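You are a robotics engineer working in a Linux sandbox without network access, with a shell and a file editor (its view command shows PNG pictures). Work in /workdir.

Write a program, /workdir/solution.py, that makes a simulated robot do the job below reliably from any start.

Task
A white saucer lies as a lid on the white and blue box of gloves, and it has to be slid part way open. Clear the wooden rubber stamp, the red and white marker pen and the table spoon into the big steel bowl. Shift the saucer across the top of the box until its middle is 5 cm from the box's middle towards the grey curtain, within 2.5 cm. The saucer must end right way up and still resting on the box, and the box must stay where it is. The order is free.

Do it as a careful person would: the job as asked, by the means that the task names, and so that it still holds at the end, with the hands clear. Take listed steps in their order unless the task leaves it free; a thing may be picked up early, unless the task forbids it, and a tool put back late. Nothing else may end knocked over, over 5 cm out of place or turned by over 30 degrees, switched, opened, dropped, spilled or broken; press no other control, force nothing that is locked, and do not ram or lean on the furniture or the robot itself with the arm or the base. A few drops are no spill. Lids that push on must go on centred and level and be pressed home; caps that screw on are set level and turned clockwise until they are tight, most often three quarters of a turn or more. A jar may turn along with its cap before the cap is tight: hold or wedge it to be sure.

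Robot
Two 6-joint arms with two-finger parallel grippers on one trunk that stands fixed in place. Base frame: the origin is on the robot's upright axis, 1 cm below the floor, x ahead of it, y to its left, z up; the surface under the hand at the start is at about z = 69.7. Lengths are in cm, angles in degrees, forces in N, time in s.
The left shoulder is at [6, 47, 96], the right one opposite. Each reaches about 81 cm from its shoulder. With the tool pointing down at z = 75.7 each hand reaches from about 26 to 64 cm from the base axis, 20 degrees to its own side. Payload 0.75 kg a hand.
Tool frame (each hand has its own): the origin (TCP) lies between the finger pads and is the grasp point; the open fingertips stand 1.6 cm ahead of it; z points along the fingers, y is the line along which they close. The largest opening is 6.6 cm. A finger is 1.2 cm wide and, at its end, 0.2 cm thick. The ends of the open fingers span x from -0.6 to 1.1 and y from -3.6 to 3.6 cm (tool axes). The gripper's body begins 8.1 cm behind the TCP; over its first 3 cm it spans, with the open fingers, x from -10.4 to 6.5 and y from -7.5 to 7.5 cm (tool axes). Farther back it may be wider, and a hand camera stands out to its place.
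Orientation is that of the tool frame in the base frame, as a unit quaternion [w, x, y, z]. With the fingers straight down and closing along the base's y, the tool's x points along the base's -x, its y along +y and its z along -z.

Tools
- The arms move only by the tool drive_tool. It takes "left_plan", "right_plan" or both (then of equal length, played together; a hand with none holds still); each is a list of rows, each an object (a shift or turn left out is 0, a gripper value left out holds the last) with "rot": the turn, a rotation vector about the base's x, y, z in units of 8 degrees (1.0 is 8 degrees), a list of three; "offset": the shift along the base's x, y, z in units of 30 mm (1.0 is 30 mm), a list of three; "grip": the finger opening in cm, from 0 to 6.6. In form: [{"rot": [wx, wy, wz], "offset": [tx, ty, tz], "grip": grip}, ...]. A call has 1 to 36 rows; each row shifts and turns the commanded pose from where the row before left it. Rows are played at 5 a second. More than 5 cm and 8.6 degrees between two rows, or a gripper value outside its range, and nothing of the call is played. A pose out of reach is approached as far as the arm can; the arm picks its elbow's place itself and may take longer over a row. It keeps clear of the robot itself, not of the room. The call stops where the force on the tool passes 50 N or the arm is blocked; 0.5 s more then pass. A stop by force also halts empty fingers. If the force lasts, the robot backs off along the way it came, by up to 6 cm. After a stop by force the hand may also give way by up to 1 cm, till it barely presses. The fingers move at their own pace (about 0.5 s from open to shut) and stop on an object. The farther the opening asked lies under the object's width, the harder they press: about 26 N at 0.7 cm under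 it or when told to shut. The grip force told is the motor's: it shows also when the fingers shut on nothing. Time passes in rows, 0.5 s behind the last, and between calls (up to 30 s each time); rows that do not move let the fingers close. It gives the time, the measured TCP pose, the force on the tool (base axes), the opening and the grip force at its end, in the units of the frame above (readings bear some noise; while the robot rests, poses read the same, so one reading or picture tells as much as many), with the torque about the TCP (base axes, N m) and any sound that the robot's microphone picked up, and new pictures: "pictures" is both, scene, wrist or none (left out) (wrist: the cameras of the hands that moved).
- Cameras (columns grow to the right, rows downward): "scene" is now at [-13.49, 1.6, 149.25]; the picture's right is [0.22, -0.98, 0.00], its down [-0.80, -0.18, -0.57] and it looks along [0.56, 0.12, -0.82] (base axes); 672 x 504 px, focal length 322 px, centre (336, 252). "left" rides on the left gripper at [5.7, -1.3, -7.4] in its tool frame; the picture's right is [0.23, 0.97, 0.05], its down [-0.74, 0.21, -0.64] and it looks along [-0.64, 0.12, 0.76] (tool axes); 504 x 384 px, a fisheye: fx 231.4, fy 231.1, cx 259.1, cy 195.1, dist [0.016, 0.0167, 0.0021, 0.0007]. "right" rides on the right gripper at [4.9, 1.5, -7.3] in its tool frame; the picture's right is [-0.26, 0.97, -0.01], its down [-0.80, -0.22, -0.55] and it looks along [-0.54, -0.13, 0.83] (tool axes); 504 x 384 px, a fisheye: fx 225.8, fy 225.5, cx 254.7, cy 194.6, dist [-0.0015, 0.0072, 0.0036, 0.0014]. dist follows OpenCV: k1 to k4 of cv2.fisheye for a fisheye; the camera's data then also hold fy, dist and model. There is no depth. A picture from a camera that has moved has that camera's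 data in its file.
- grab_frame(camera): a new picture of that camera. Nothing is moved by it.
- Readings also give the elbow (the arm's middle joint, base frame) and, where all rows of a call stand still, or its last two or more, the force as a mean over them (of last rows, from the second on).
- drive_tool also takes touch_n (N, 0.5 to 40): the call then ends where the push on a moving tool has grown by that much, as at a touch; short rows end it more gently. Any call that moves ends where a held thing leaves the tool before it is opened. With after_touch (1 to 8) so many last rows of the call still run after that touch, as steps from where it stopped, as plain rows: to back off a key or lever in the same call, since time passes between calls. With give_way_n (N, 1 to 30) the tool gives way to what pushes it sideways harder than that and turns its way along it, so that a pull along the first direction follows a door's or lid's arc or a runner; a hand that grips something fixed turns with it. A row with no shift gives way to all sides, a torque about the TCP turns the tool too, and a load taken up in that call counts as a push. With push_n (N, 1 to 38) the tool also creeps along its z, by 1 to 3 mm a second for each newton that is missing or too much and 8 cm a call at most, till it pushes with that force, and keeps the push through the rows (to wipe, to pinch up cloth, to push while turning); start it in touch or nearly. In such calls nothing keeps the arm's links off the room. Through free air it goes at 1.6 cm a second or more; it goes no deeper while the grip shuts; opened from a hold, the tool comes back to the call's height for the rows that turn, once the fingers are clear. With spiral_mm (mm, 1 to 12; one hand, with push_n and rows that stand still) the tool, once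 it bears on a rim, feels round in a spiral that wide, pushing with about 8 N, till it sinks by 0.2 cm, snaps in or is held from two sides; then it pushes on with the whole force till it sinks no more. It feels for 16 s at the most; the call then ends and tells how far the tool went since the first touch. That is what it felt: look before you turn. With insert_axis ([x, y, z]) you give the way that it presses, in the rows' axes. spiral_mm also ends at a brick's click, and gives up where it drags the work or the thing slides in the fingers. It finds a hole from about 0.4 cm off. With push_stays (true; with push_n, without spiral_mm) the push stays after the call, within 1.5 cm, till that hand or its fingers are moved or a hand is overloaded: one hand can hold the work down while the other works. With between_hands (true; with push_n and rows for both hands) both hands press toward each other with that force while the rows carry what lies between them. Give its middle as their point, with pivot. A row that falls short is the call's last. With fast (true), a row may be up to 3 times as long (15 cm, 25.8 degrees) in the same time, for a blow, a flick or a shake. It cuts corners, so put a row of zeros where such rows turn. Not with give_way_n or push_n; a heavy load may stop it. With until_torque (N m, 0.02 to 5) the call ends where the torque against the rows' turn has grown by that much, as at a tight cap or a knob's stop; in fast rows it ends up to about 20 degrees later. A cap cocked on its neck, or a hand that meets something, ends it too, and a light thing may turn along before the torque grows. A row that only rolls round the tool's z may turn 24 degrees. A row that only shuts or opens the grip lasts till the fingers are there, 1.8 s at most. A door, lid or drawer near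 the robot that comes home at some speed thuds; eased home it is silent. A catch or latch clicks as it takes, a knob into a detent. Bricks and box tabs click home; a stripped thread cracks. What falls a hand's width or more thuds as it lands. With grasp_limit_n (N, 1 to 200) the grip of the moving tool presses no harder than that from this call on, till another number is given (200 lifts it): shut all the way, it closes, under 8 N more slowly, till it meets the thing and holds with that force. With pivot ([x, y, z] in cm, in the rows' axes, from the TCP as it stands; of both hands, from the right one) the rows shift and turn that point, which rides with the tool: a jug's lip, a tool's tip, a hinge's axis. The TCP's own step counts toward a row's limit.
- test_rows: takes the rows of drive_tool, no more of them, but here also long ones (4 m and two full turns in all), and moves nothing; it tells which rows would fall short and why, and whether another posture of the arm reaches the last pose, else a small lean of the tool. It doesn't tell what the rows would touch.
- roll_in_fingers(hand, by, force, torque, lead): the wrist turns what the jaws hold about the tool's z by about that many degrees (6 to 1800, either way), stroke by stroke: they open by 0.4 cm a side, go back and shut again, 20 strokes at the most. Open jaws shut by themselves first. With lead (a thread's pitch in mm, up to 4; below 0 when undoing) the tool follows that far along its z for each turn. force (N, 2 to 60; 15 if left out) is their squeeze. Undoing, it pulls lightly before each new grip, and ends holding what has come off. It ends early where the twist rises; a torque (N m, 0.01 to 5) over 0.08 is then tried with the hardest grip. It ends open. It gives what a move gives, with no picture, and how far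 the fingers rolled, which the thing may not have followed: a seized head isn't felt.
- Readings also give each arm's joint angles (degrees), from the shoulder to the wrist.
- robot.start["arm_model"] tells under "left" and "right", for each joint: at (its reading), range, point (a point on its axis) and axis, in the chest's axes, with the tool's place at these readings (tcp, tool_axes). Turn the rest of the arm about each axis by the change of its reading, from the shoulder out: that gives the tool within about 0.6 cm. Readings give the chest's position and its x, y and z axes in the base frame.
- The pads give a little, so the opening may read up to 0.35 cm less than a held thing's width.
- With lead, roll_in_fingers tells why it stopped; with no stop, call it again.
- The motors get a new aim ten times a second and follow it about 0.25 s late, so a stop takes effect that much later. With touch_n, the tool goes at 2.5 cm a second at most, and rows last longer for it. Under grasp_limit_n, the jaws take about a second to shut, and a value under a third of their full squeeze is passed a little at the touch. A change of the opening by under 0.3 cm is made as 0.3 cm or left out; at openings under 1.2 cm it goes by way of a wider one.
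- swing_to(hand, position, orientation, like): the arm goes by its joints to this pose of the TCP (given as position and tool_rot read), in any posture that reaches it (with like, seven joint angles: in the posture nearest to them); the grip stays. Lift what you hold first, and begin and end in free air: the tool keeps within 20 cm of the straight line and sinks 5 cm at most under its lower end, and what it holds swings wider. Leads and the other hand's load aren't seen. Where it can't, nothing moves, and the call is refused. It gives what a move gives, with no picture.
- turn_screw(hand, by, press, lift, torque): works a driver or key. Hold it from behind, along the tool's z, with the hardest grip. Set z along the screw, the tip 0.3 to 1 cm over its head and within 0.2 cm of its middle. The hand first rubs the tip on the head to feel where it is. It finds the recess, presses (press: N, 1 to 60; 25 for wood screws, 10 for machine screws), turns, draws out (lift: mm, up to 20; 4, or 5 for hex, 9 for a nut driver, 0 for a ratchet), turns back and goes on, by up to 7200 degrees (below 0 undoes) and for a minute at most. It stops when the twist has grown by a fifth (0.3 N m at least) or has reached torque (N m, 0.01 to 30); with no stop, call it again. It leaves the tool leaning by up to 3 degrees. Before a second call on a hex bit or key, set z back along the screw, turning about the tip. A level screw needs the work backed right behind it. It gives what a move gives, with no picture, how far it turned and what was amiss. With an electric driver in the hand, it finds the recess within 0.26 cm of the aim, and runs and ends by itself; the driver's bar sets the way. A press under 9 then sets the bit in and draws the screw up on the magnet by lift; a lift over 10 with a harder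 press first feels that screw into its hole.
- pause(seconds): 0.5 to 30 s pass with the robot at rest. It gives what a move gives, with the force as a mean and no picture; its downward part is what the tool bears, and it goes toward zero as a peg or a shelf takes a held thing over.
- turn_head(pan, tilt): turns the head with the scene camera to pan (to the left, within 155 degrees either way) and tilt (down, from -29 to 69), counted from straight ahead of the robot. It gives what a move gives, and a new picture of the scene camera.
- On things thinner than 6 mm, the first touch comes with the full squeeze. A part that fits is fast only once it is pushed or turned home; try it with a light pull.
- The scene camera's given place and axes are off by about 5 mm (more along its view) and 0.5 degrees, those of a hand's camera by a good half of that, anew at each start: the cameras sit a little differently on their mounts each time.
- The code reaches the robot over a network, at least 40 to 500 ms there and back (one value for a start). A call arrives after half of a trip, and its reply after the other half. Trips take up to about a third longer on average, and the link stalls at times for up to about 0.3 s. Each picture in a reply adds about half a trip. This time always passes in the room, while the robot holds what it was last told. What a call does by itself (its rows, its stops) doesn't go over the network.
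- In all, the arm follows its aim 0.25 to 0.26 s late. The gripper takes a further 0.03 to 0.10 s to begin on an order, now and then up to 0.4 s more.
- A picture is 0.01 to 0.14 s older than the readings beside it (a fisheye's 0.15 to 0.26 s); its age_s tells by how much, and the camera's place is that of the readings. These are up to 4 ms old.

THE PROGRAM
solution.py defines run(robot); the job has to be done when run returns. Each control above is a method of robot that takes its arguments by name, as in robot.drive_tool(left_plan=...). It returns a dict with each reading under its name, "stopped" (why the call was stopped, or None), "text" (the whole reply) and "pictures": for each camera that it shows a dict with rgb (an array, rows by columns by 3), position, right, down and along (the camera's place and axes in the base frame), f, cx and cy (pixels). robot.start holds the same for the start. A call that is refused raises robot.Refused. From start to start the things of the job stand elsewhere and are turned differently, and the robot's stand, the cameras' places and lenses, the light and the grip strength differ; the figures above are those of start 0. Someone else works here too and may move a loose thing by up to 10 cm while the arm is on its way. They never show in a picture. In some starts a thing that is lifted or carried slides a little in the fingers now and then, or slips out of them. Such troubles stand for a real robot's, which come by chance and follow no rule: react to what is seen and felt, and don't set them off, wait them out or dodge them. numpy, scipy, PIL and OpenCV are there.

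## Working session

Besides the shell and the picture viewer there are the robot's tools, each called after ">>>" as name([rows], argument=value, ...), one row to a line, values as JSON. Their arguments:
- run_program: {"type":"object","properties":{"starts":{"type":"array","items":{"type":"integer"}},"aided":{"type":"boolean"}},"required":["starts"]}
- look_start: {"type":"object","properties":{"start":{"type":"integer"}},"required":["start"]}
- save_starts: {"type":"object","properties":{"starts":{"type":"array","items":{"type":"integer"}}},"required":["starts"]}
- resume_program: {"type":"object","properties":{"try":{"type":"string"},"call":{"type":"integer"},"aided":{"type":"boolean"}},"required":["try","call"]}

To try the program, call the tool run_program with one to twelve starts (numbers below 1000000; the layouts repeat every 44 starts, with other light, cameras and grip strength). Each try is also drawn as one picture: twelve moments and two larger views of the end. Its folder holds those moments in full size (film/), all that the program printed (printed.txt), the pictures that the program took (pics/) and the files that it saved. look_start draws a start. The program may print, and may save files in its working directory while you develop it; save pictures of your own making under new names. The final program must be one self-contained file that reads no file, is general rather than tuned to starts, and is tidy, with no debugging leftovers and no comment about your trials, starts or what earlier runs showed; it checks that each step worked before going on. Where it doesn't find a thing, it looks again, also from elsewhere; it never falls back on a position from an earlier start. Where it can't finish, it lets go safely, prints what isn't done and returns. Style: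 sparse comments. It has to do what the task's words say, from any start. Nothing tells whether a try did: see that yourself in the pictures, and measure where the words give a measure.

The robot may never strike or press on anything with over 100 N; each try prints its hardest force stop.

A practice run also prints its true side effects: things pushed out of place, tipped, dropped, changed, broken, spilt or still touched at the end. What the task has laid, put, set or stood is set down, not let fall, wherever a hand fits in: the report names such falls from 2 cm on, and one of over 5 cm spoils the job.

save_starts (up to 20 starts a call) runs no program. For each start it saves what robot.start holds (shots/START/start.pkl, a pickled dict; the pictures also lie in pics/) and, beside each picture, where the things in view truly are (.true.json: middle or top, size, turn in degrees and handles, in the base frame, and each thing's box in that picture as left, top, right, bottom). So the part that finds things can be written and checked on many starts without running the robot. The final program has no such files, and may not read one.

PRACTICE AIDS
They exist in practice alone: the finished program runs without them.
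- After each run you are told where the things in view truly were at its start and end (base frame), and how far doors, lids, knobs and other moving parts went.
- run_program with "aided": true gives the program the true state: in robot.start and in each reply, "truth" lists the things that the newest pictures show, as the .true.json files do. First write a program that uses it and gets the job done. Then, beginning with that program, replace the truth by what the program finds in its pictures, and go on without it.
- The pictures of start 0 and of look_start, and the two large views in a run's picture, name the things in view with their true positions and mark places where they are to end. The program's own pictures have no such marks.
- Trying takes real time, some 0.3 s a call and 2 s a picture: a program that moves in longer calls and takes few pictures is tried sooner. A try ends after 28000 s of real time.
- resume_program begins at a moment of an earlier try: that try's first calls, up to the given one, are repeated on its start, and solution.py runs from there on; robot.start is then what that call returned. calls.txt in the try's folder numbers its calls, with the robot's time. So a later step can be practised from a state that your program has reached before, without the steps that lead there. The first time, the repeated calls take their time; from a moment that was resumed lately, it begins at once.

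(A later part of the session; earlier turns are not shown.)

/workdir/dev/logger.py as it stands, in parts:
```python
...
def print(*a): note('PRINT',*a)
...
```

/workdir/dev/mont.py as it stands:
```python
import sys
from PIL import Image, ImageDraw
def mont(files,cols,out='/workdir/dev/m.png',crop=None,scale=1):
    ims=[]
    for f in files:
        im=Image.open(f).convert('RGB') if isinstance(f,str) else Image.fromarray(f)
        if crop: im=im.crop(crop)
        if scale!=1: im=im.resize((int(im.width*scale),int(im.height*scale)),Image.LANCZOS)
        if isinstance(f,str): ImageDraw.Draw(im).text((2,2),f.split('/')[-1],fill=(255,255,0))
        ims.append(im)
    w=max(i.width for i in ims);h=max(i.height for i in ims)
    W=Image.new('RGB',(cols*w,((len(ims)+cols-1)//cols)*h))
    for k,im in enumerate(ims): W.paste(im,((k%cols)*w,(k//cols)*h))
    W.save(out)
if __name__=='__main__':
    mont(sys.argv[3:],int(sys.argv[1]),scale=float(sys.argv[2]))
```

>>> run_program(starts=[285,286,275,304,264,267,269,272], aided=true)

```text
start 285: the program ran to its end; ended at 1113 s after 429 calls; force stops 0; side effects: marker on the floor; picture: runs/040_start285/film.png
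truly, at the start (base frame, cm): rubber stamp middle [40.7, -11.5, 77.0], turned -45.0 degrees; mixing bowl top [64.5, 9.5, 67.1], turned -163.0 degrees; marker pen middle [46.8, -16.6, 73.6], turned 45.0 degrees; spoon middle [35.4, -5.3, 73.5], turned -137.0 degrees; saucer middle [41.3, -11.0, 73.6], turned -45.0 degrees; box of nitrile gloves middle [41.3, -11.0, 69.8], turned -45.0 degrees; mixed cracker bag middle [42.0, -34.7, 84.1], turned -155.0 degrees; mixed cracker bag middle [44.8, -37.5, 84.6], turned 144.0 degrees; mixed cracker bag middle [40.7, -41.1, 84.0], turned -137.0 degrees; mixed cracker bag middle [38.7, -43.3, 85.0], turned 109.0 degrees; mixed cracker bag middle [36.5, -37.8, 82.0], turned -122.0 degrees; mixed cracker bag middle [47.4, -44.1, 86.8], turned -41.0 degrees; mixed cracker bag middle [49.4, -36.4, 82.1], turned 147.0 degrees; mixed cracker bag middle [40.7, -37.3, 79.6], turned -124.0 degrees; mixed cracker bag middle [41.1, -34.6, 78.8], turned -168.0 degrees; mixed cracker bag middle [49.0, -41.3, 82.4], turned -28.0 degrees
truly, at the end (base frame, cm): rubber stamp middle [63.7, 8.4, 70.7], turned -62.0 degrees; mixing bowl top [64.0, 9.6, 67.1], turned -160.0 degrees; spoon middle [62.6, 14.8, 72.9], turned -126.0 degrees; saucer middle [44.8, -14.7, 73.6], turned -47.0 degrees; box of nitrile gloves middle [41.3, -11.0, 69.8], turned -45.0 degrees; mixed cracker bag middle [38.7, -43.3, 85.0], turned 109.0 degrees; mixed cracker bag middle [40.7, -41.1, 84.0], turned -137.0 degrees; mixed cracker bag middle [38.9, -49.7, 83.3], turned 14.0 degrees; mixed cracker bag middle [47.4, -44.1, 86.8], turned -41.0 degrees; mixed cracker bag middle [42.6, -45.7, 83.9], turned -42.0 degrees; mixed cracker bag middle [36.5, -37.8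, 82.0], turned -122.0 degrees; mixed cracker bag middle [35.4, -44.7, 80.8], turned -85.0 degrees; mixed cracker bag middle [42.0, -34.7, 84.1], turned -155.0 degrees; mixed cracker bag middle [41.6, -41.3, 82.2], turned 107.0 degrees; mixed cracker bag middle [45.2, -47.9, 85.0], turned 105.0 degrees; mixed cracker bag middle [44.8, -37.5, 84.6], turned 144.0 degrees
truly, parts that move: sealer timer dial turns from -120 (shut) to 120 (open) degrees: -85.7 at the start, -85.7 to -85.7 on the way, -85.7 at the end

start 286: the program ran to its end; ended at 422 s after 208 calls; force stops 0; side effects: none; picture: runs/040_start286/film.png
truly, at the start (base frame, cm): rubber stamp middle [51.1, -78.8, 88.7], turned -51.0 degrees; marker pen middle [57.4, -85.2, 84.8], turned 39.0 degrees; spoon middle [46.8, -70.5, 84.7], turned 45.0 degrees; saucer middle [51.8, -78.3, 84.8], turned -51.0 degrees; box of nitrile gloves middle [51.8, -78.3, 80.4], turned -51.0 degrees
truly, at the end (base frame, cm): spoon middle [72.2, -62.3, 82.1], turned -4.0 degrees; saucer middle [55.0, -82.2, 84.8], turned -49.0 degrees; box of nitrile gloves middle [52.0, -78.5, 80.4], turned -51.0 degrees; mixed cracker bag middle [43.7, -97.1, 96.8], turned -160.0 degrees; mixed cracker bag middle [39.0, -106.6, 97.8], turned 103.0 degrees; mixed cracker bag middle [42.7, -97.0, 90.8], turned -174.0 degrees; mixed cracker bag middle [46.5, -100.7, 97.3], turned 137.0 degrees; mixed cracker bag middle [39.8, -99.0, 82.1], turned -148.0 degrees
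truly, parts that move: sealer arm turns from -22 (shut) to 0 (open) degrees: -22 at the start, -22 to -22 on the way, -22 at the end; sealer timer dial turns from -120 (shut) to 120 (open) degrees: -85.7 at the start, -85.7 to -85.7 on the way, -85.7 at the end

start 275: the program ran to its end; ended at 539 s after 302 calls; force stops 0; side effects: none; picture: runs/040_start275/film.png
truly, at the start (base frame, cm): rubber stamp middle [45.4, -8.0, 87.1], turned -4.0 degrees; mixing bowl top [43.9, 14.2, 75.9], turned 1.0 degrees; marker pen middle [54.2, -7.6, 83.3], turned 86.0 degrees; spoon middle [36.0, -7.2, 83.2], turned -80.0 degrees; saucer middle [45.4, -7.1, 83.3], turned -4.0 degrees; box of nitrile gloves middle [45.4, -7.1, 78.9], turned -4.0 degrees; mixed cracker bag middle [45.0, -31.5, 95.0], turned -113.0 degrees; steel mixing bowl middle [43.9, 14.2, 82.0], turned 1.0 degrees; mixed cracker bag middle [49.4, -31.9, 95.6], turned -175.0 degrees; mixed cracker bag middle [44.2, -32.2, 89.1], turned -126.0 degrees; mixed cracker bag middle [52.4, -27.4, 92.8], turned -170.0 degrees; mixed cracker bag middle [42.6, -38.3, 92.7], turned -80.0 degrees; mixed cracker bag middle [45.8, -34.8, 90.0], turned -82.0 degrees; mixed cracker bag middle [48.9, -37.9, 95.2], turned -98.0 degrees; mixed cracker bag middle [50.1, -28.1, 86.6], turned -145.0 degrees; mixed cracker bag middle [49.6, -37.4, 93.0], turned 149.0 degrees
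truly, at the end (base frame, cm): rubber stamp middle [45.3, 14.5, 80.0], turned 63.0 degrees; mixing bowl top [43.9, 14.2, 75.9], turned 2.0 degrees; marker pen middle [41.7, 14.2, 78.0], turned 57.0 degrees; spoon middle [43.7, 14.4, 80.4], turned -77.0 degrees; saucer middle [49.8, -5.7, 83.3], turned 3.0 degrees; box of nitrile gloves middle [45.4, -7.1, 78.9], turned -4.0 degrees; mixed cracker bag middle [42.6, -38.3, 92.7], turned -80.0 degrees; mixed cracker bag middle [48.7, -41.3, 96.0], turned 149.0 degrees; mixed cracker bag middle [45.0, -31.5, 95.0], turned -113.0 degrees; mixed cracker bag middle [48.9, -37.9, 95.2], turned -98.0 degrees; mixed cracker bag middle [47.0, -44.9, 91.4], turned -44.0 degrees; mixed cracker bag middle [45.8, -34.8, 90.0], turned -82.0 degrees; mixed cracker bag middle [49.4, -31.9, 95.6], turned -175.0 degrees; mixed cracker bag middle [49.6, -37.4, 93.0], turned 149.0 degrees; mixed cracker bag middle [44.2, -32.2, 89.1], turned -126.0 degrees; mixed cracker bag middle [53.8, -40.3, 94.8], turned 0.0 degrees
truly, parts that move: sealer arm turns from -22 (shut) to 0 (open) degrees: -22 at the start, -22 to -22 on the way, -22 at the end; sealer timer dial turns from -120 (shut) to 120 (open) degrees: -85.7 at the start, -85.7 to -85.7 on the way, -85.7 at the end

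start 304: the program ran to its end; ended at 421 s after 237 calls; force stops 0; side effects: none; picture: runs/040_start304/film.png
truly, at the start (base frame, cm): rubber stamp middle [51.5, -12.8, 76.4], turned 5.0 degrees; mixing bowl top [38.1, 11.8, 66.5], turned 5.0 degrees; marker pen middle [59.3, -11.4, 73.0], turned 95.0 degrees; spoon middle [43.1, -13.8, 73.0], turned -74.0 degrees; saucer middle [51.4, -12.1, 73.0], turned 5.0 degrees; box of nitrile gloves middle [51.4, -12.1, 69.1], turned 5.0 degrees; mixed cracker bag middle [46.7, -29.3, 83.6], turned -104.0 degrees; mixed cracker bag middle [50.6, -29.0, 84.1], turned -166.0 degrees; mixed cracker bag middle [52.7, -24.7, 81.6], turned -162.0 degrees; mixed cracker bag middle [50.8, -34.4, 83.6], turned -88.0 degrees; mixed cracker bag middle [46.0, -30.0, 78.3], turned -118.0 degrees; mixed cracker bag middle [45.5, -35.7, 81.5], turned -71.0 degrees; mixed cracker bag middle [47.8, -32.1, 79.1], turned -73.0 degrees; mixed cracker bag middle [51.2, -37.4, 84.5], turned 159.0 degrees; mixed cracker bag middle [57.3, -31.2, 86.4], turned 10.0 degrees; mixed cracker bag middle [56.2, -28.1, 82.0], turned 22.0 degrees
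truly, at the end (base frame, cm): rubber stamp middle [41.2, 11.9, 70.1], turned -65.0 degrees; mixing bowl top [38.5, 11.1, 66.5], turned 2.0 degrees; marker pen middle [39.1, 10.7, 68.5], turned 167.0 degrees; spoon middle [36.7, 11.9, 70.7], turned -42.0 degrees; saucer middle [56.4, -11.8, 73.1], turned 6.0 degrees; box of nitrile gloves middle [51.4, -12.1, 69.1], turned 5.0 degrees; mixed cracker bag middle [51.2, -37.4, 84.5], turned 159.0 degrees; mixed cracker bag middle [45.5, -35.7, 81.5], turned -71.0 degrees; mixed cracker bag middle [46.7, -29.3, 83.6], turned -104.0 degrees; mixed cracker bag middle [50.8, -34.4, 83.6], turned -87.0 degrees; mixed cracker bag middle [50.6, -29.0, 84.1], turned -166.0 degrees; mixed cracker bag middle [50.2, -40.9, 80.3], turned -35.0 degrees; mixed cracker bag middle [51.5, -33.8, 81.8], turned 157.0 degrees; mixed cracker bag middle [47.8, -32.1, 79.1], turned -73.0 degrees; mixed cracker bag middle [57.3, -31.2, 86.4], turned 10.0 degrees; mixed cracker bag middle [55.6, -35.9, 83.4], turned 8.0 degrees
truly, parts that move: sealer timer dial turns from -120 (shut) to 120 (open) degrees: -85.7 at the start, -85.7 to -85.7 on the way, -85.7 at the end; sealer arm turns from -22 (shut) to 0 (open) degrees: -22 at the start, -22 to -22 on the way, -22 at the end

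start 264: the program ran to its end; ended at 358 s after 195 calls; force stops 0; side effects: none; picture: runs/040_start264/film.png
truly, at the start (base frame, cm): rubber stamp middle [37.7, -9.9, 80.3], turned 1.0 degrees; mixing bowl top [40.8, 14.9, 70.1], turned -9.0 degrees; marker pen middle [45.8, -9.3, 76.8], turned 91.0 degrees; spoon middle [29.5, -10.0, 76.8], turned -83.0 degrees; saucer middle [37.7, -9.3, 76.8], turned 1.0 degrees; box of nitrile gloves middle [37.7, -9.3, 72.8], turned 1.0 degrees; mixed cracker bag middle [46.3, -26.7, 87.7], turned -109.0 degrees; mixed cracker bag middle [50.4, -26.7, 88.2], turned -171.0 degrees; mixed cracker bag middle [44.6, -33.1, 85.5], turned -76.0 degrees; mixed cracker bag middle [50.3, -32.2, 87.8], turned -93.0 degrees; mixed cracker bag middle [52.9, -22.4, 85.6], turned -166.0 degrees; mixed cracker bag middle [45.6, -27.3, 82.2], turned -122.0 degrees; mixed cracker bag middle [50.3, -35.4, 88.6], turned 155.0 degrees; mixed cracker bag middle [47.3, -29.6, 83.0], turned -78.0 degrees; mixed cracker bag middle [56.2, -26.2, 86.0], turned 18.0 degrees; mixed cracker bag middle [58.4, -28.4, 90.0], turned 1.0 degrees
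truly, at the end (base frame, cm): rubber stamp middle [38.6, 14.4, 71.6], turned 107.0 degrees; mixing bowl top [41.0, 15.1, 70.1], turned -11.0 degrees; marker pen middle [42.9, 16.1, 72.4], turned 107.0 degrees; spoon middle [41.6, 15.1, 74.3], turned 20.0 degrees; saucer middle [42.4, -9.4, 76.8], turned 1.0 degrees; box of nitrile gloves middle [37.8, -9.5, 72.8], turned 1.0 degrees; mixed cracker bag middle [50.3, -35.4, 88.6], turned 155.0 degrees; mixed cracker bag middle [44.6, -33.1, 85.5], turned -76.0 degrees; mixed cracker bag middle [50.3, -32.2, 87.8], turned -93.0 degrees; mixed cracker bag middle [46.3, -26.7, 87.7], turned -109.0 degrees; mixed cracker bag middle [49.0, -38.8, 84.3], turned -40.0 degrees; mixed cracker bag middle [50.4, -26.7, 88.2], turned -171.0 degrees; mixed cracker bag middle [55.2, -39.8, 86.8], turned 61.0 degrees; mixed cracker bag middle [47.3, -29.6, 83.0], turned -78.0 degrees; mixed cracker bag middle [55.0, -34.2, 87.5], turned 4.0 degrees; mixed cracker bag middle [45.6, -27.3, 82.2], turned -122.0 degrees
truly, parts that move: sealer arm turns from -22 (shut) to 0 (open) degrees: -22 at the start, -22 to -22 on the way, -22 at the end; sealer timer dial turns from -120 (shut) to 120 (open) degrees: -85.7 at the start, -85.7 to -85.7 on the way, -85.7 at the end

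start 267: the program ran to its end; ended at 574 s after 318 calls; force stops 0; side effects: none; picture: runs/040_start267/film.png
truly, at the start (base frame, cm): rubber stamp middle [51.3, -13.5, 79.9], turned -1.0 degrees; mixing bowl top [42.7, 11.9, 69.5], turned -20.0 degrees; marker pen middle [59.6, -13.1, 76.4], turned 89.0 degrees; spoon middle [42.7, -14.0, 76.3], turned -80.0 degrees; saucer middle [51.3, -12.9, 76.4], turned -1.0 degrees; box of nitrile gloves middle [51.3, -12.9, 72.3], turned -1.0 degrees; mixed cracker bag middle [47.6, -30.7, 87.4], turned -111.0 degrees; mixed cracker bag middle [51.8, -31.0, 88.0], turned -173.0 degrees; steel mixing bowl middle [42.7, 11.9, 75.2], turned -20.0 degrees; mixed cracker bag middle [51.4, -36.5, 87.5], turned -96.0 degrees; mixed cracker bag middle [45.6, -37.2, 85.2], turned -78.0 degrees; mixed cracker bag middle [54.4, -26.7, 85.3], turned -168.0 degrees; mixed cracker bag middle [46.8, -31.4, 81.9], turned -124.0 degrees; mixed cracker bag middle [51.4, -39.7, 88.3], turned 151.0 degrees; mixed cracker bag middle [48.5, -33.7, 82.7], turned -80.0 degrees; mixed cracker bag middle [52.1, -36.1, 85.6], turned 151.0 degrees
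truly, at the end (base frame, cm): rubber stamp middle [42.8, 12.1, 73.3], turned 11.0 degrees; mixing bowl top [41.8, 11.9, 69.5], turned -19.0 degrees; marker pen middle [40.7, 9.5, 71.6], turned -173.0 degrees; spoon middle [39.7, 13.8, 74.4], turned 22.0 degrees; saucer middle [56.6, -13.1, 76.4], turned 4.0 degrees; box of nitrile gloves middle [51.8, -12.8, 72.3], turned -2.0 degrees; mixed cracker bag middle [45.6, -37.2, 85.2], turned -78.0 degrees; mixed cracker bag middle [51.4, -39.7, 88.3], turned 151.0 degrees; mixed cracker bag middle [47.6, -30.7, 87.4], turned -111.0 degrees; mixed cracker bag middle [51.4, -36.5, 87.5], turned -96.0 degrees; mixed cracker bag middle [49.9, -43.2, 84.0], turned -41.0 degrees; mixed cracker bag middle [51.8, -31.0, 88.0], turned -173.0 degrees; mixed cracker bag middle [52.1, -36.1, 85.6], turned 151.0 degrees; mixed cracker bag middle [48.5, -33.7, 82.7], turned -80.0 degrees; mixed cracker bag middle [46.8, -31.4, 81.9], turned -124.0 degrees; mixed cracker bag middle [56.1, -38.7, 87.2], turned 2.0 degrees
truly, parts that move: sealer arm turns from -22 (shut) to 0 (open) degrees: -22 at the start, -22 to -22 on the way, -22 at the end; sealer timer dial turns from -120 (shut) to 120 (open) degrees: -85.7 at the start, -85.7 to -85.7 on the way, -85.7 at the end

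start 269: the program ran to its end; ended at 355 s after 205 calls; force stops 0; side effects: none; picture: runs/040_start269/film.png
truly, at the start (base frame, cm): rubber stamp middle [33.0, -10.5, 81.4], turned -2.0 degrees; mixing bowl top [43.2, 14.1, 70.9], turned 7.0 degrees; marker pen middle [41.3, -9.9, 77.8], turned 88.0 degrees; spoon middle [24.6, -9.1, 77.7], turned -87.0 degrees; saucer middle [33.0, -9.6, 77.8], turned -2.0 degrees; box of nitrile gloves middle [33.0, -9.6, 73.7], turned -2.0 degrees; mixed cracker bag middle [46.0, -28.7, 88.8], turned -112.0 degrees; mixed cracker bag middle [50.1, -28.9, 89.4], turned -173.0 degrees; mixed cracker bag middle [44.0, -35.2, 86.6], turned -78.0 degrees; mixed cracker bag middle [49.8, -34.6, 88.9], turned -96.0 degrees; mixed cracker bag middle [49.6, -37.7, 89.8], turned 151.0 degrees; mixed cracker bag middle [45.2, -29.3, 83.3], turned -125.0 degrees; mixed cracker bag middle [46.9, -31.7, 84.1], turned -80.0 degrees; mixed cracker bag middle [52.8, -24.6, 86.7], turned -169.0 degrees; steel mixing bowl middle [43.2, 14.1, 76.6], turned 7.0 degrees; mixed cracker bag middle [56.1, -28.6, 87.1], turned 16.0 degrees
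truly, at the end (base frame, cm): rubber stamp middle [46.7, 14.5, 74.7], turned 98.0 degrees; mixing bowl top [43.5, 14.2, 70.9], turned 4.0 degrees; marker pen middle [43.2, 13.4, 72.9], turned -89.0 degrees; spoon middle [41.3, 13.6, 75.4], turned -24.0 degrees; saucer middle [37.9, -10.2, 77.8], turned -5.0 degrees; box of nitrile gloves middle [33.0, -9.7, 73.7], turned -2.0 degrees; mixed cracker bag middle [49.6, -37.7, 89.8], turned 151.0 degrees; mixed cracker bag middle [44.0, -35.2, 86.6], turned -78.0 degrees; mixed cracker bag middle [49.8, -34.6, 88.9], turned -96.0 degrees; mixed cracker bag middle [46.0, -28.7, 88.8], turned -112.0 degrees; mixed cracker bag middle [48.2, -41.2, 85.4], turned -42.0 degrees; mixed cracker bag middle [50.1, -28.9, 89.4], turned -173.0 degrees; mixed cracker bag middle [50.5, -34.0, 86.9], turned 151.0 degrees; mixed cracker bag middle [46.9, -31.7, 84.1], turned -80.0 degrees; mixed cracker bag middle [54.5, -42.5, 88.1], turned 58.0 degrees; mixed cracker bag middle [54.4, -36.7, 88.7], turned 1.0 degrees
truly, parts that move: sealer arm turns from -22 (shut) to 0 (open) degrees: -22 at the start, -22 to -22 on the way, -22 at the end; sealer timer dial turns from -120 (shut) to 120 (open) degrees: -85.7 at the start, -85.7 to -85.7 on the way, -85.7 at the end

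start 272: the program ran to its end; ended at 360 s after 214 calls; force stops 0; side effects: none; picture: runs/040_start272/film.png
truly, at the start (base frame, cm): rubber stamp middle [35.1, -7.2, 85.9], turned -1.0 degrees; mixing bowl top [43.6, 17.4, 74.8], turned 9.0 degrees; marker pen middle [43.9, -6.5, 82.2], turned 89.0 degrees; spoon middle [25.9, -6.4, 82.1], turned -86.0 degrees; saucer middle [35.1, -6.4, 82.2], turned -1.0 degrees; box of nitrile gloves middle [35.1, -6.4, 77.8], turned -1.0 degrees; mixed cracker bag middle [48.8, -28.3, 93.9], turned -110.0 degrees; mixed cracker bag middle [53.2, -28.4, 94.5], turned -173.0 degrees; mixed cracker bag middle [48.0, -29.0, 88.0], turned -124.0 degrees; mixed cracker bag middle [56.0, -23.8, 91.7], turned -167.0 degrees; mixed cracker bag middle [46.8, -35.2, 91.6], turned -77.0 degrees; mixed cracker bag middle [49.9, -31.5, 88.9], turned -79.0 degrees; mixed cracker bag middle [53.0, -34.4, 94.0], turned -95.0 degrees; steel mixing bowl middle [43.6, 17.4, 80.9], turned 9.0 degrees; mixed cracker bag middle [53.8, -24.6, 85.5], turned -142.0 degrees; mixed cracker bag middle [53.0, -37.8, 94.9], turned 152.0 degrees
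truly, at the end (base frame, cm): rubber stamp middle [45.7, 17.6, 78.9], turned 32.0 degrees; mixing bowl top [43.6, 17.3, 74.8], turned 10.0 degrees; marker pen middle [43.7, 16.9, 77.5], turned 96.0 degrees; spoon middle [41.2, 16.5, 79.6], turned -19.0 degrees; saucer middle [40.7, -6.4, 82.2], turned 2.0 degrees; box of nitrile gloves middle [35.2, -6.6, 77.8], turned 0.0 degrees; mixed cracker bag middle [46.8, -35.2, 91.6], turned -77.0 degrees; mixed cracker bag middle [53.0, -37.8, 94.9], turned 152.0 degrees; mixed cracker bag middle [48.8, -28.3, 93.9], turned -110.0 degrees; mixed cracker bag middle [53.0, -34.4, 94.0], turned -95.0 degrees; mixed cracker bag middle [51.5, -41.6, 90.3], turned -41.0 degrees; mixed cracker bag middle [49.9, -31.5, 88.9], turned -79.0 degrees; mixed cracker bag middle [53.2, -28.4, 94.5], turned -173.0 degrees; mixed cracker bag middle [53.8, -33.9, 91.9], turned 151.0 degrees; mixed cracker bag middle [48.0, -29.0, 88.0], turned -124.0 degrees; mixed cracker bag middle [48.0, -36.6, 84.8], turned -84.0 degrees
truly, parts that move: sealer arm turns from -22 (shut) to 0 (open) degrees: -22 at the start, -22 to -22 on the way, -22 at the end; sealer timer dial turns from -120 (shut) to 120 (open) degrees: -85.7 at the start, -85.7 to -85.7 on the way, -85.7 at the end
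```

View /workdir/runs/040_start285/film.png

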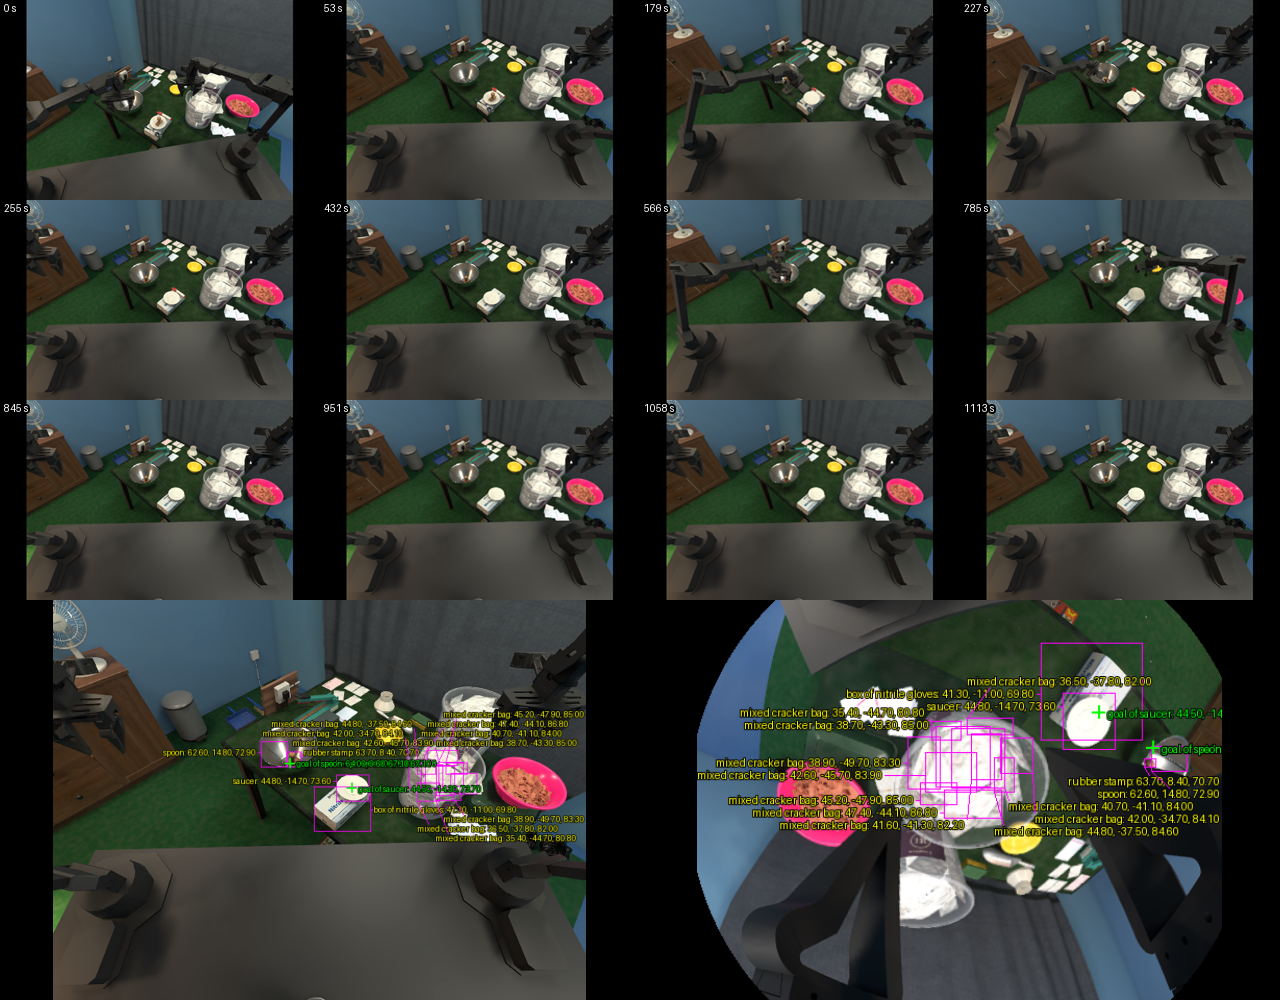

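```bash
cd /workdir/dev && python3 ev.py '040_*' | cut -c1-1800; grep -vE ' (moved|step|search|update|rim|approach) ' ../runs/040_start285/notes.txt | cut -c1-210 | head -90
```

```text
== 040_start264 TRUE 1.00 69.7 | 20 plan stamp l  | 50 *stamp [-6.5,-1.8,-3.5] t89 | 55 plan marker l | 71 *box [0.2,-0.3,0.0] t0 | 94 *marker [-2.1,-0.8,-1.9] t49 | 99 plan spoon l  | 163 *spoon [-0.9,-0.4,-1.2] t4 | 168 way [4.93 0.17] | 195 way [0.46 -0.02] | 195 way [0.46 -0.02] | 195 way [0.46 -0.02] | 195 PRINT Done.
== 040_start267 TRUE 1.02 69.1 | 27 plan stamp r  | 56 plan stamp l  | 99 plan marker r | 109 *saucer [0.2,-0.1,0.4] t10 | 110 *saucer [0.2,0.0,0.3] t16 | 112 *saucer [0.3,0.0,0.3] t25 | 120 *saucer [-1.7,-0.4,-1.0] t0 | 138 plan marker l | 172 *bowl [-0.6,-0.3,0.0] t0 | 176 *marker [0.1,0.7,-0.8] t57 | 177 *marker [0.3,0.8,-0.3] t76 | 181 plan spoon r  | 204 *box [0.6,0.1,0.0] t0 | 225 plan spoon l  | 287 way [6.01 0.19] | 318 way [-0.06 -0.14] | 318 way [-0.06 -0.14] | 318 way [-0.06 -0.14] | 318 PRINT Done.
== 040_start269 TRUE 1.02 70.5 | 22 plan stamp l  | 65 plan marker l | 106 *marker [1.4,0.4,-1.6] t65 | 111 plan spoon l  | 174 *spoon [-0.2,0.7,-0.5] t19 | 179 way [4.79 -0.15] | 205 way [0.06 0.32] | 205 way [0.06 0.32] | 205 way [0.06 0.32] | 205 PRINT Done.
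== 040_start272 TRUE 1.09 74.4 | 23 plan stamp l  | 69 plan marker l | 111 *marker [2.2,1.0,-1.6] t167 | 116 plan spoon l  | 183 way [5.07 -0.12] | 214 way [-0.6 -0.31] | 214 way [-0.6 -0.31] | 214 way [-0.6 -0.31] | 214 PRINT Done.
== 040_start275 TRUE 1.09 75.5 | 24 plan stamp r  | 51 plan stamp l  | 91 plan marker r | 134 plan marker l | 172 *marker [2.1,-0.1,-3.2] t57 | 177 plan spoon l  | 242 *spoon [0.0,0.6,-0.9] t5 | 247 way [5.06 -0.42] | 276 way [2.47 -1.36] | 302 way [0.33 -1.69] | 302 way [0.33 -1.69] | 302 way [0.33 -1.69] | 302 PRINT Done.
== 040_start285 TRUE 0.97 66.7 | 23 plan stamp l  | 56 *stamp [3.0,2.3,-3.5] t2 | 61 plan marker l | 61 PRINT marker: no hand has room to take it | 61 plan spoon l  | 124 *stamp [1.1,-0.4,-0.1] t0 | 124 *spoon [0.9,0.2,-1.4] t54 | 129 PRINT saucer: loose things on the box are in its way | 129 plan marker r | 170 plan marker l | 193 *marker [14.8,9.0,-5.2] t85 | 193 STOP stopped in row 10 (left hand): the held thing left the tool; the commanded pose is now the meas | 193 PRINT marker: it is not in the fingers | 194 *marker [-42.4,38.7,-71.9] t36 | 194 SOUND heard: thud | 211 PRINT marker: it is nowhere to be seen | 228 PRINT marker: it is nowhere to be seen | 245 PRINT marker: it is nowhere to be seen | 262 PRINT marker: it is nowhere to be seen | 279 PRINT marker: it is nowhere to be seen | 282 way [3.41 -3.66] | 310 way [-0.12 0.15] | 324 PRINT marker: it is nowhere to be seen | 341 PRINT marker: it is nowhere to be seen | 358 PRINT marker: it is nowhere to be seen | 375 PRINT marker: it is nowhere to be seen | 392 PRINT marker: it is nowhere to be seen | 409 PRINT marker: it is nowhere to be seen | 426 PRINT marker: it is nowhere to be seen | 429 way [-0.12 0.15] | 429 PRINT Not done: the marker is not in the bowl.
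== 040_start286 TRUE 1.11 76.9 | 22 plan stamp r  | 45 *bowl [-1.0,-0.1,0.5] t7 | 47 *bowl [0.5,-0.1,-0.5] t0 | 48 *stamp [7.7,0.4,-5.8] t89 | 56 plan marker r | 70 *spoon [13.2,10.8,-6.8] t11 | 98 *stamp [-0.2,-0.7,0.0] t89 | 98 *marker [1.9,-2.4,-5.3] t66 | 99 *bowl [-0.7,0.2,0.0] t0 | 115 plan spoon r  | 176 *spoon [-0.2,0.7,-4.6] t25 | 181 way [3.04 -3.88] | 208 way [-0.16 0.12] | 208 way [-0.16 0.12] | 208 way [-0.16 0.12] | 208 PRINT Done.
== 040_start304 TRUE 0.98 66.1 | 24 plan stamp r  | 50 plan stamp l  | 92 plan marker r | 105 *saucer [0.4,0.1,0.6] t12 | 107 *saucer [0.6,0.2,0.4] t24 | 110 *saucer [0.7,0.5,0.0] t26 | 116 *saucer [-0.7,-0.4,-0.4] t13 | 117 *saucer [-0.2,-0.1,-0.5] t0 | 136 *stamp [0.4,-0.8,0.0] t0 | 136 *bowl [0.4,-0.7,0.0] t0 | 137 *marker [0.1,3.0,-4.5] t147 | 142 plan spoon r  | 204 *stamp [0.6,1.0,0.0] t0 | 204 *marker [0.5,1.5,0.2] t134 | 204 *spoon [2.1,4.4,-3.5] t33 | 209 way [4.24 0.35] | 237 way [-0.16 0.28] | 237 way [-0.16 0.28] | 237 way [-0.16 0.28] | 237 PRINT Done.
6 survey 0.97 66.29 <bowl 64.7,9.6 z66.3 y0 s0.96 m0.87> <box 41.4,-10.6 z66.3 y-46 s0.73 m0.73> <saucer 41.4,-10.6 z72.4 y0 s0.97 m0.97> <tub 43.3,-42.7 z66.3 y-2 s0.89 m0.89>
6 edge 0.42 -10.00
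17 eased -0.01 6.60
17 table right [ -0.2  -16.24  52.7 ] 0.46
19 survey 0.96 66.75 <bowl 64.2,9.5 z66.8 y0 s0.97 m0.88> <box 41.0,-10.6 z66.8 y-47 s0.73 m0.73> <saucer 41.0,-10.6 z72.8 y0 s0.97 m0.97> <tub 43.0,-42.5 z66.8 y-2 s0.88 m0.88>
21 shift <saucer 41.6,-11.7 z72.8 y0 s0.88 m0.88> [ 0.59 -1.13]
23 grasps l [[10.3, 24.5], [12.8, 25.8], [inf, inf], [inf, inf], [11.7, 26.3], [10.5, 26.9], [10.7, 26.5]]
23 grasps r [[0.0, 53.3]]
23 plan stamp l [  0.  126.7  33.   21.8   0. ] 10.25
25 far <stamp 41.0,-11.2 z73.4 y-48 s1.00 m0.83>
27 near <stamp 41.0,-11.2 z73.4 y-49 s1.01 m0.85> [40.12 -9.29 81.44] 4.80
33 grip 2.60 26.30 [-0.2  -0.09  0.06]
33 lift [-0.02 -0.  ]
34 lifted 2.60
34 bowl plan [-4.34 -3.26] [ 60.29   5.58  73.98 104.85 -27.85  24.91] 23.78 1.13
36 bowl far <bowl 64.6,9.8 z66.8 y0 s0.78 m0.92>
38 bowl near <bowl floor 64.5,9.4 z66.8 y0 s0.48 m0.39>
55 eased 0.03 0.40
61 grasps l [[inf, inf], [inf, inf], [inf, inf], [inf, inf], [inf, inf], [inf, inf], [inf, inf]]
61 grasps r [[2.2, inf], [2.7, inf], [5.4, inf], [3.2, inf]]
61 plan marker l [  4.3 146.9  -2.9  -7.6   0. ] inf
61 PRINT marker: no hand has room to take it
61 grasps l [[4.0, 9.9], [6.4, 8.8], [4.5, 9.3], [5.0, 8.9], [7.1, 9.0], [10.9, 8.8], [17.4, 8.6]]
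61 grasps r [[1.3, inf], [1.4, inf], [1.7, inf], [2.5, inf]]
61 plan spoon l [ -2.8  27.1  -7.3 -12.7   0. ] 3.95
63 far <spoon 35.4,-4.8 z72.8 y-139 s0.74 m0.72>
65 near <spoon 35.3,-5.0 z72.8 y-139 s0.79 m0.77> [37.26 -2.01 77.42] 4.32
77 eased -0.04 -2.50
77 down -0.04 [ 0.26 -0.28 -0.04] [  37.29   -3.28   73.13 -139.     -2.82   14.31]
78 unweight 0.02 -4.10
79 unweight 0.03 -5.20
80 unweight 0.03 -5.90
81 unweight 0.08 -8.00
82 grip 0.74 26.20 [ 0.14 -0.27  0.03]
82 lift [-0.02 -0.  ]
83 lifted 0.15
83 bowl plan [-0.84  5.64] [ 63.25  14.63  74.77 227.55 -29.06   6.03] 11.70 0.00
85 bowl far <bowl 63.8,10.1 z66.8 y0 s0.66 m0.74>
87 bowl near <bowl floor 63.7,10.6 z66.8 y0 s0.60 m0.75>
123 eased -0.44 -8.20
129 PRINT saucer: loose things on the box are in its way
129 grasps l [[inf, inf], [inf, inf], [inf, inf], [inf, inf], [inf, inf], [inf, inf], [inf, inf]]
129 grasps r [[2.2, 6.7]]
129 plan marker r [  4.3 -23.   -2.2  -3.6   0. ] 7.81
131 far <marker 46.9,-16.9 z72.8 y43 s0.81 m0.93>
133 near <marker 46.9,-16.4 z72.8 y43 s0.80 m0.97> [ 50.   -14.45  76.87] 3.81
148 eased -0.03 -1.40
148 down -0.12 [ 0.37  0.23 -0.12] [ 49.96 -13.56  72.93  43.     0.87  -4.16]
149 unweight 0.00 -2.70
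150 unweight 0.10 -3.80
151 grip 1.74 26.40 [0.41 0.3  0.08]
151 lift [-0.02 -0.  ]
152 lifted 1.74
155 box relay [38.79 -2.78 72.91 44.18 -3.69  0.32] <saucer 41.4,-11.4 z72.8 y0 s0.67 m0.69> <saucer 41.4,-11.3 z72.8 y0 s0.98 m0.98>
164 eased -0.03 -2.00
170 grasps l [[4.5, 22.1], [6.4, 20.1], [4.9, 21.2], [4.9, 20.7], [6.5, 19.8], [9.8, 18.6], [15.5, 20.0]]
170 grasps r [[1.5, 6.1]]
170 plan marker l [ 3.4 18.  14.  11.5  0. ] 4.91
172 far <marker 34.7,-5.7 z72.8 y44 s0.92 m0.92>
174 near <marker 35.0,-5.6 z72.8 y43 s0.81 m0.96> [36.97 -1.97 77.36] 4.26
186 eased 0.01 -1.90
186 down 0.01 [ 0.28 -0.49  0.01] [37.35 -3.44 73.25 43.    2.39 17.96]
187 unweight 0.01 -2.70
188 unweight 0.02 -4.30
189 unweight 0.03 -4.70
190 unweight 0.06 -7.00
191 grip 1.74 26.10 [ 0.27 -0.49  0.08]
191 lift [-0.02 -0.  ]
192 lifted 1.74
192 bowl plan [-4.89  6.69] [ 59.2   15.74  74.54  57.89 -14.77  17.61] 21.08 0.00
193 STOP stopped in row 10 (left hand): the held thing left the tool; the commanded pose is now the measured one
193 PRINT marker: it is not in the fingers
194 SOUND heard: thud
211 PRINT marker: it is nowhere to be seen
228 PRINT marker: it is nowhere to be seen
245 PRINT marker: it is nowhere to be seen
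262 PRINT marker: it is nowhere to be seen
279 PRINT marker: it is nowhere to be seen
282 way [ 3.41 -3.66]
282 push plan right [-34.71  -7.74   0.02 -46.92] 0.00 [ 3.41 -3.66]
285 saucer near <saucer 41.5,-11.4 z72.8 y0 s0.59 m0.63>
295 eased -0.10 -3.10
310 way [-0.12  0.15]
324 PRINT marker: it is nowhere to be seen
341 PRINT marker: it is nowhere to be seen
358 PRINT marker: it is nowhere to be seen
375 PRINT marker: it is nowhere to be seen
392 PRINT marker: it is nowhere to be seen
409 PRINT marker: it is nowhere to be seen
426 PRINT marker: it is nowhere to be seen
```

```bash
cd /workdir/dev && cat tl.py; python3 tl.py 040_start285 190 195 | cut -c1-330; echo; python3 tl.py 040_start286 40 49 | cut -c1-330;  python3 tl.py 040_start286 64 74 | cut -c1-330
```

```text
import pickle,sys,numpy as np
NM={'box of nitrile gloves':'box','marker pen':'marker','spoon':'spoon','rubber stamp':'stamp','saucer':'saucer','steel mixing bowl':'bowl'}
def timeline(path,lo=0,hi=10**9,moves=False,skip=('update','search','moved')):
    L=pickle.load(open(path+'/log.pkl','rb'));n=0;last={}
    for name,k,r in L:
        if name=='note':
            if lo<=n<=hi and r[0] not in skip: print(n,' '.join(r)[:200])
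            continue
        if name!='start': n+=1
        if moves and name=='drive_tool' and lo<=n<=hi:
            s='left' if 'left_plan' in k else 'right';rows=k[s+'_plan']
            d=3*np.sum([x.get('offset',[0,0,0]) for x in rows],0)
            print(n,'  mv',s[0],len(rows),np.round(d,1),'->',r[s+'_position'],'F',r[s+'_contact_force'],'o',r[s+'_opening'],'T' if r['stopped'] else '')
        for t in r.get('truth',[]):
            if t['name'] in NM and 'centre' in t:
                v=np.r_[t['centre'],t['yaw']/10,t['tilt']/10];nm=NM[t['name']]
                if nm not in last or np.abs(v-last[nm]).max()>0.35:
                    if lo<=n<=hi: print(n,'      TRUE',nm,t['centre'],'yaw',t['yaw'],'tilt',t['tilt'],t['foot_top_z'])
                    last[nm]=v
if __name__=='__main__':
    a=sys.argv
    import glob
    timeline(glob.glob('/workdir/runs/'+a[1])[0],int(a[2]) if len(a)>2 else 0,int(a[3]) if len(a)>3 else 10**9,len(a)>4,('update','search') if len(a)>4 else ('update','search','moved'))
190 unweight 0.06 -7.00
191       TRUE marker [35.5, -6.1, 73.7] yaw 46.0 tilt 13 [72.6, 74.7]
191 grip 1.74 26.10 [ 0.27 -0.49  0.08]
191 lift [-0.02 -0.  ]
192       TRUE marker [35.4, -5.7, 78.2] yaw 46.0 tilt 12 [77.2, 79.3]
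192 lifted 1.74
192 bowl plan [-4.89  6.69] [ 59.2   15.74  74.54  57.89 -14.77  17.61] 21.08 0.00
193       TRUE marker [50.2, 3.3, 73.0] yaw 138.0 tilt 85 [66.6, 79.3]
193 STOP stopped in row 10 (left hand): the held thing left the tool; the commanded pose is now the measured one
193 PRINT marker: it is not in the fingers
194       TRUE marker [7.8, 42.0, 1.1] yaw 128.0 tilt 36 [-0.1, 2.4]
194 SOUND heard: thud

41 step 0.33 6.10
42 rim [0.03 0.06 0.08 0.09]
43       TRUE stamp [69.6, -64.1, 84.9] yaw -126.0 tilt 4 [80.6, 89.3]
43 step 0.27 7.30
44 rim [0.13 0.19 0.24 0.37]
45       TRUE stamp [69.4, -64.1, 84.2] yaw -126.0 tilt 4 [79.8, 88.5]
45       TRUE bowl [74.6, -63.0, 84.0] yaw -44.0 tilt 7 [75.2, 92.9]
45 step 0.75 5.40
46 rim [0.39 0.47 0.72 0.78]
47       TRUE stamp [69.4, -64.0, 84.8] yaw -126.0 tilt 5 [80.4, 89.1]
47       TRUE bowl [75.1, -63.1, 83.5] yaw -45.0 tilt 0 [76.9, 90.1]
48       TRUE stamp [77.1, -63.6, 79.0] yaw -120.0 tilt 89 [77.2, 80.7]
64 step 0.33 1.50
65 step 0.17 2.10
66 step 0.56 3.00
67 step 0.17 3.50
68 step 0.53 0.30
69       TRUE spoon [47.2, -70.2, 84.6] yaw 44.0 tilt 1 [83.5, 85.7]
69 step 0.18 2.60
70       TRUE spoon [60.0, -59.7, 77.9] yaw 46.0 tilt 11 [76.5, 79.2]
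70 step 0.04 5.20
71 step 0.02 7.70
72 eased -0.01 3.40
72 down -0.21 [ 0.35 -0.23 -0.21] [ 54.43 -87.12  84.52  42.   -14.57   2.6 ]
73 unweight 0.02 -3.20
74 unweight 0.03 0.00
```

```bash
cd /workdir/dev && python3 tl.py 040_start275 247 302 | grep -vE 'search|update' | cut -c1-260
```

```text
247 way [ 5.06 -0.42]
247 push plan right [30.27 -7.71 -2.97 -1.6 ] 2.08 [ 5.06 -0.42]
250 saucer near <saucer 42.8,-7.0 z82.6 y0 s0.44 m0.47>
253 step 0.21 6.40
254 step 0.38 6.50
255 step 0.27 5.30
256 step 0.34 5.80
257 step 0.36 6.00
258 step 0.25 6.00
259 step 0.26 6.50
260 step 0.40 5.90
261 step 0.19 7.50
262 step 0.07 13.10
263 eased -0.05 -0.50
269       TRUE saucer [46.5, -6.7, 83.3] yaw -2.0 tilt 0 [82.3, 84.2]
270       TRUE saucer [47.1, -6.4, 83.3] yaw 0.0 tilt 0 [82.3, 84.2]
271       TRUE saucer [47.8, -6.1, 83.3] yaw 1.0 tilt 0 [82.3, 84.2]
276 way [ 2.47 -1.36]
276 push plan right [-144.67   10.22    4.12    4.77] 10.12 [ 2.47 -1.36]
279 saucer near <saucer 47.7,-7.1 z82.6 y0 s0.58 m0.71>
282 step 0.35 4.90
283 step 0.28 6.70
284 step 0.37 6.80
285 step 0.37 6.30
286 step 0.30 5.50
287 step 0.28 6.00
288 step 0.30 6.60
289 step 0.20 7.90
290 step 0.02 11.10
291 step 0.03 14.00
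292 eased -0.01 3.30
296       TRUE saucer [48.8, -5.8, 83.3] yaw 3.0 tilt 0 [82.3, 84.2]
297       TRUE saucer [49.8, -5.7, 83.3] yaw 3.0 tilt 0 [82.3, 84.2]
302 way [ 0.33 -1.69]
302 push plan right [-154.08  -34.44   -4.77 -128.91] 44.86 [ 0.33 -1.69]
302 way [ 0.33 -1.69]
302 push plan right [-154.08  -34.44   -4.77 -128.91] 44.86 [ 0.33 -1.69]
302 way [ 0.33 -1.69]
302 push plan right [-154.08  -34.44   -4.77 -128.91] 44.86 [ 0.33 -1.69]
302 PRINT Done.
```

```bash
cd /workdir/dev && python3 tl.py 040_start285 191 195 m | cut -c1-260; cat pic.py; python3 - <<'E'
import pickle,numpy as np
L=pickle.load(open('/workdir/runs/040_start285/log.pkl','rb'));n=0
for name,k,r in L:
    if name in('note','start'): continue
    n+=1
    if n==192: p=np.array(r['left_position'])
    if n==193:
        for i,row in enumerate(k['left_plan']):
            p=p+3*np.array(row['offset']);print(i+1,p.round(1),(8*np.array(row['rot'])).round(1))
        print(r['text'][:900])
L=pickle.load(open('/workdir/runs/040_start275/log.pkl','rb'));n=0;ims=[]
for name,k,r in L:
    if name in('note','start'): continue
    n+=1
    if n in(250,279): ims+= [r['pictures']['right']['rgb']]
from PIL import Image
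Image.fromarray(np.hstack(ims)).resize((1512,576)).save('a.png')
E
```

```text
191   mv l 2 [0 0 0] -> [37.88, -3.23, 74.77] F [15.9, -21.0, -0.6] o 1.74 
191       TRUE marker [35.5, -6.1, 73.7] yaw 46.0 tilt 13 [72.6, 74.7]
191 grip 1.74 26.10 [ 0.27 -0.49  0.08]
191 lift [-0.02 -0.  ]
192   mv l 6 [-0.2  0.3  5.2] -> [37.68, -2.78, 79.35] F [-2.5, 3.4, -8.8] o 1.74 
192       TRUE marker [35.4, -5.7, 78.2] yaw 46.0 tilt 12 [77.2, 79.3]
192 moved [-0.19  0.48 -0.43 -0.04  0.43 -1.07]
192 lifted 1.74
192 bowl plan [-4.89  6.69] [ 59.2   15.74  74.54  57.89 -14.77  17.61] 21.08 0.00
193   mv l 14 [21.6 14.2  7.9] -> [51.74, 5.68, 86.55] F [11.5, -9.5, 2.6] o 0.0 T
193       TRUE marker [50.2, 3.3, 73.0] yaw 138.0 tilt 85 [66.6, 79.3]
193 STOP stopped in row 10 (left hand): the held thing left the tool; the commanded pose is now the measured one
193 PRINT marker: it is not in the fingers
194   mv l 5 [-0.9  1.9  5.6] -> [50.75, 7.1, 90.9] F [19.5, -16.5, -1.9] o 0.0 
194       TRUE marker [7.8, 42.0, 1.1] yaw 128.0 tilt 36 [-0.1, 2.4]
194 SOUND heard: thud
194 moved [-0.24 -0.14 -0.34 -0.16  0.59 -0.35]
195   mv l 2 [0 0 0] -> [50.76, 7.21, 90.88] F [17.6, -14.8, -3.4] o 6.57 
# pic.py run cols scale call...
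import sys,glob,pickle
from mont import mont
run,cols,sc,*ns=sys.argv[1:];L=pickle.load(open(glob.glob('/workdir/runs/'+run)[0]+'/log.pkl','rb'));n=0;ims=[]
for name,k,r in L:
    if name=='note':continue
    if name!='start':n+=1
    if str(n) in ns: ims+=[p['rgb'] for p in r['pictures'].values()]
mont(ims,int(cols),scale=float(sc))
1 [37.7 -2.8 79.4] [0. 0. 0.]
2 [39.6 -1.3 79.9] [ 0.4 -0.8  1.6]
3 [41.5 -0.3 81.1] [-0.4 -1.4  1.3]
4 [43.3  0.9 82. ] [-0.  -1.1  1.4]
5 [45.1  2.  82.9] [-0.1 -1.   1.4]
6 [46.9  3.2 83.7] [-0.1 -1.   1.4]
7 [48.7  4.4 84.6] [-0.1 -1.   1.4]
8 [50.5  5.6 85.2] [ 0.  -0.8  1.4]
9 [52.2  6.8 85. ] [ 0.4 -0.3  1.4]
10 [53.8  8.  84.7] [ 0.4 -0.2  1.4]
11 [55.7  9.2 85.5] [-0.3 -1.   1.4]
12 [57.5 10.3 86.4] [-0.3 -1.   1.4]
13 [59.3 11.4 87.3] [-0.3 -1.   1.4]
14 [59.3 11.4 87.3] [0. 0. 0.]
clock: 422.2
left_position: [51.74, 5.68, 86.55]
left_tool_rot: [0.0, -0.432, 0.885, -0.177]
left_contact_force: [11.5, -9.5, 2.6]
left_torque: [0.33, 0.29, -0.12]
left_opening: 0.0
left_finger_force: 20.6
left_joint angles: [39.4, 47.2, 0.0, 55.8, 9.8, 58.8, 87.7]
left_elbow: [26.08, 30.51, 112.0]
right_position: [26.9, -42.07, 113.33]
right_tool_rot: [0.015, 0.001, 1.0, 0.0]
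right_contact_force: [-1.6, -1.0, -2.9]
right_torque: [0.16, -0.27, 0.05]
right_opening: 6.6
right_finger_force: 0.1
right_joint angles: [13.6, -26.5, 0.0, 101.4, -0.4, 103.4, 13.6]
right_elbow: [-1.8, -48.89, 125.51]
left joints allow a turn about the tool's z of: [260.0, -80.0]
chest position: [0.01, 0.02, 96.0]
chest axes: [[1.0, 0.0, 0.0], [0.0, 1.0, 0.0], [0.0, 0.0, 1.0]]
head pan, tilt: [-2.0, 55.0]
stopped in row 10 (left hand): the held thing left the tool; the commanded pose is now the measured one
```

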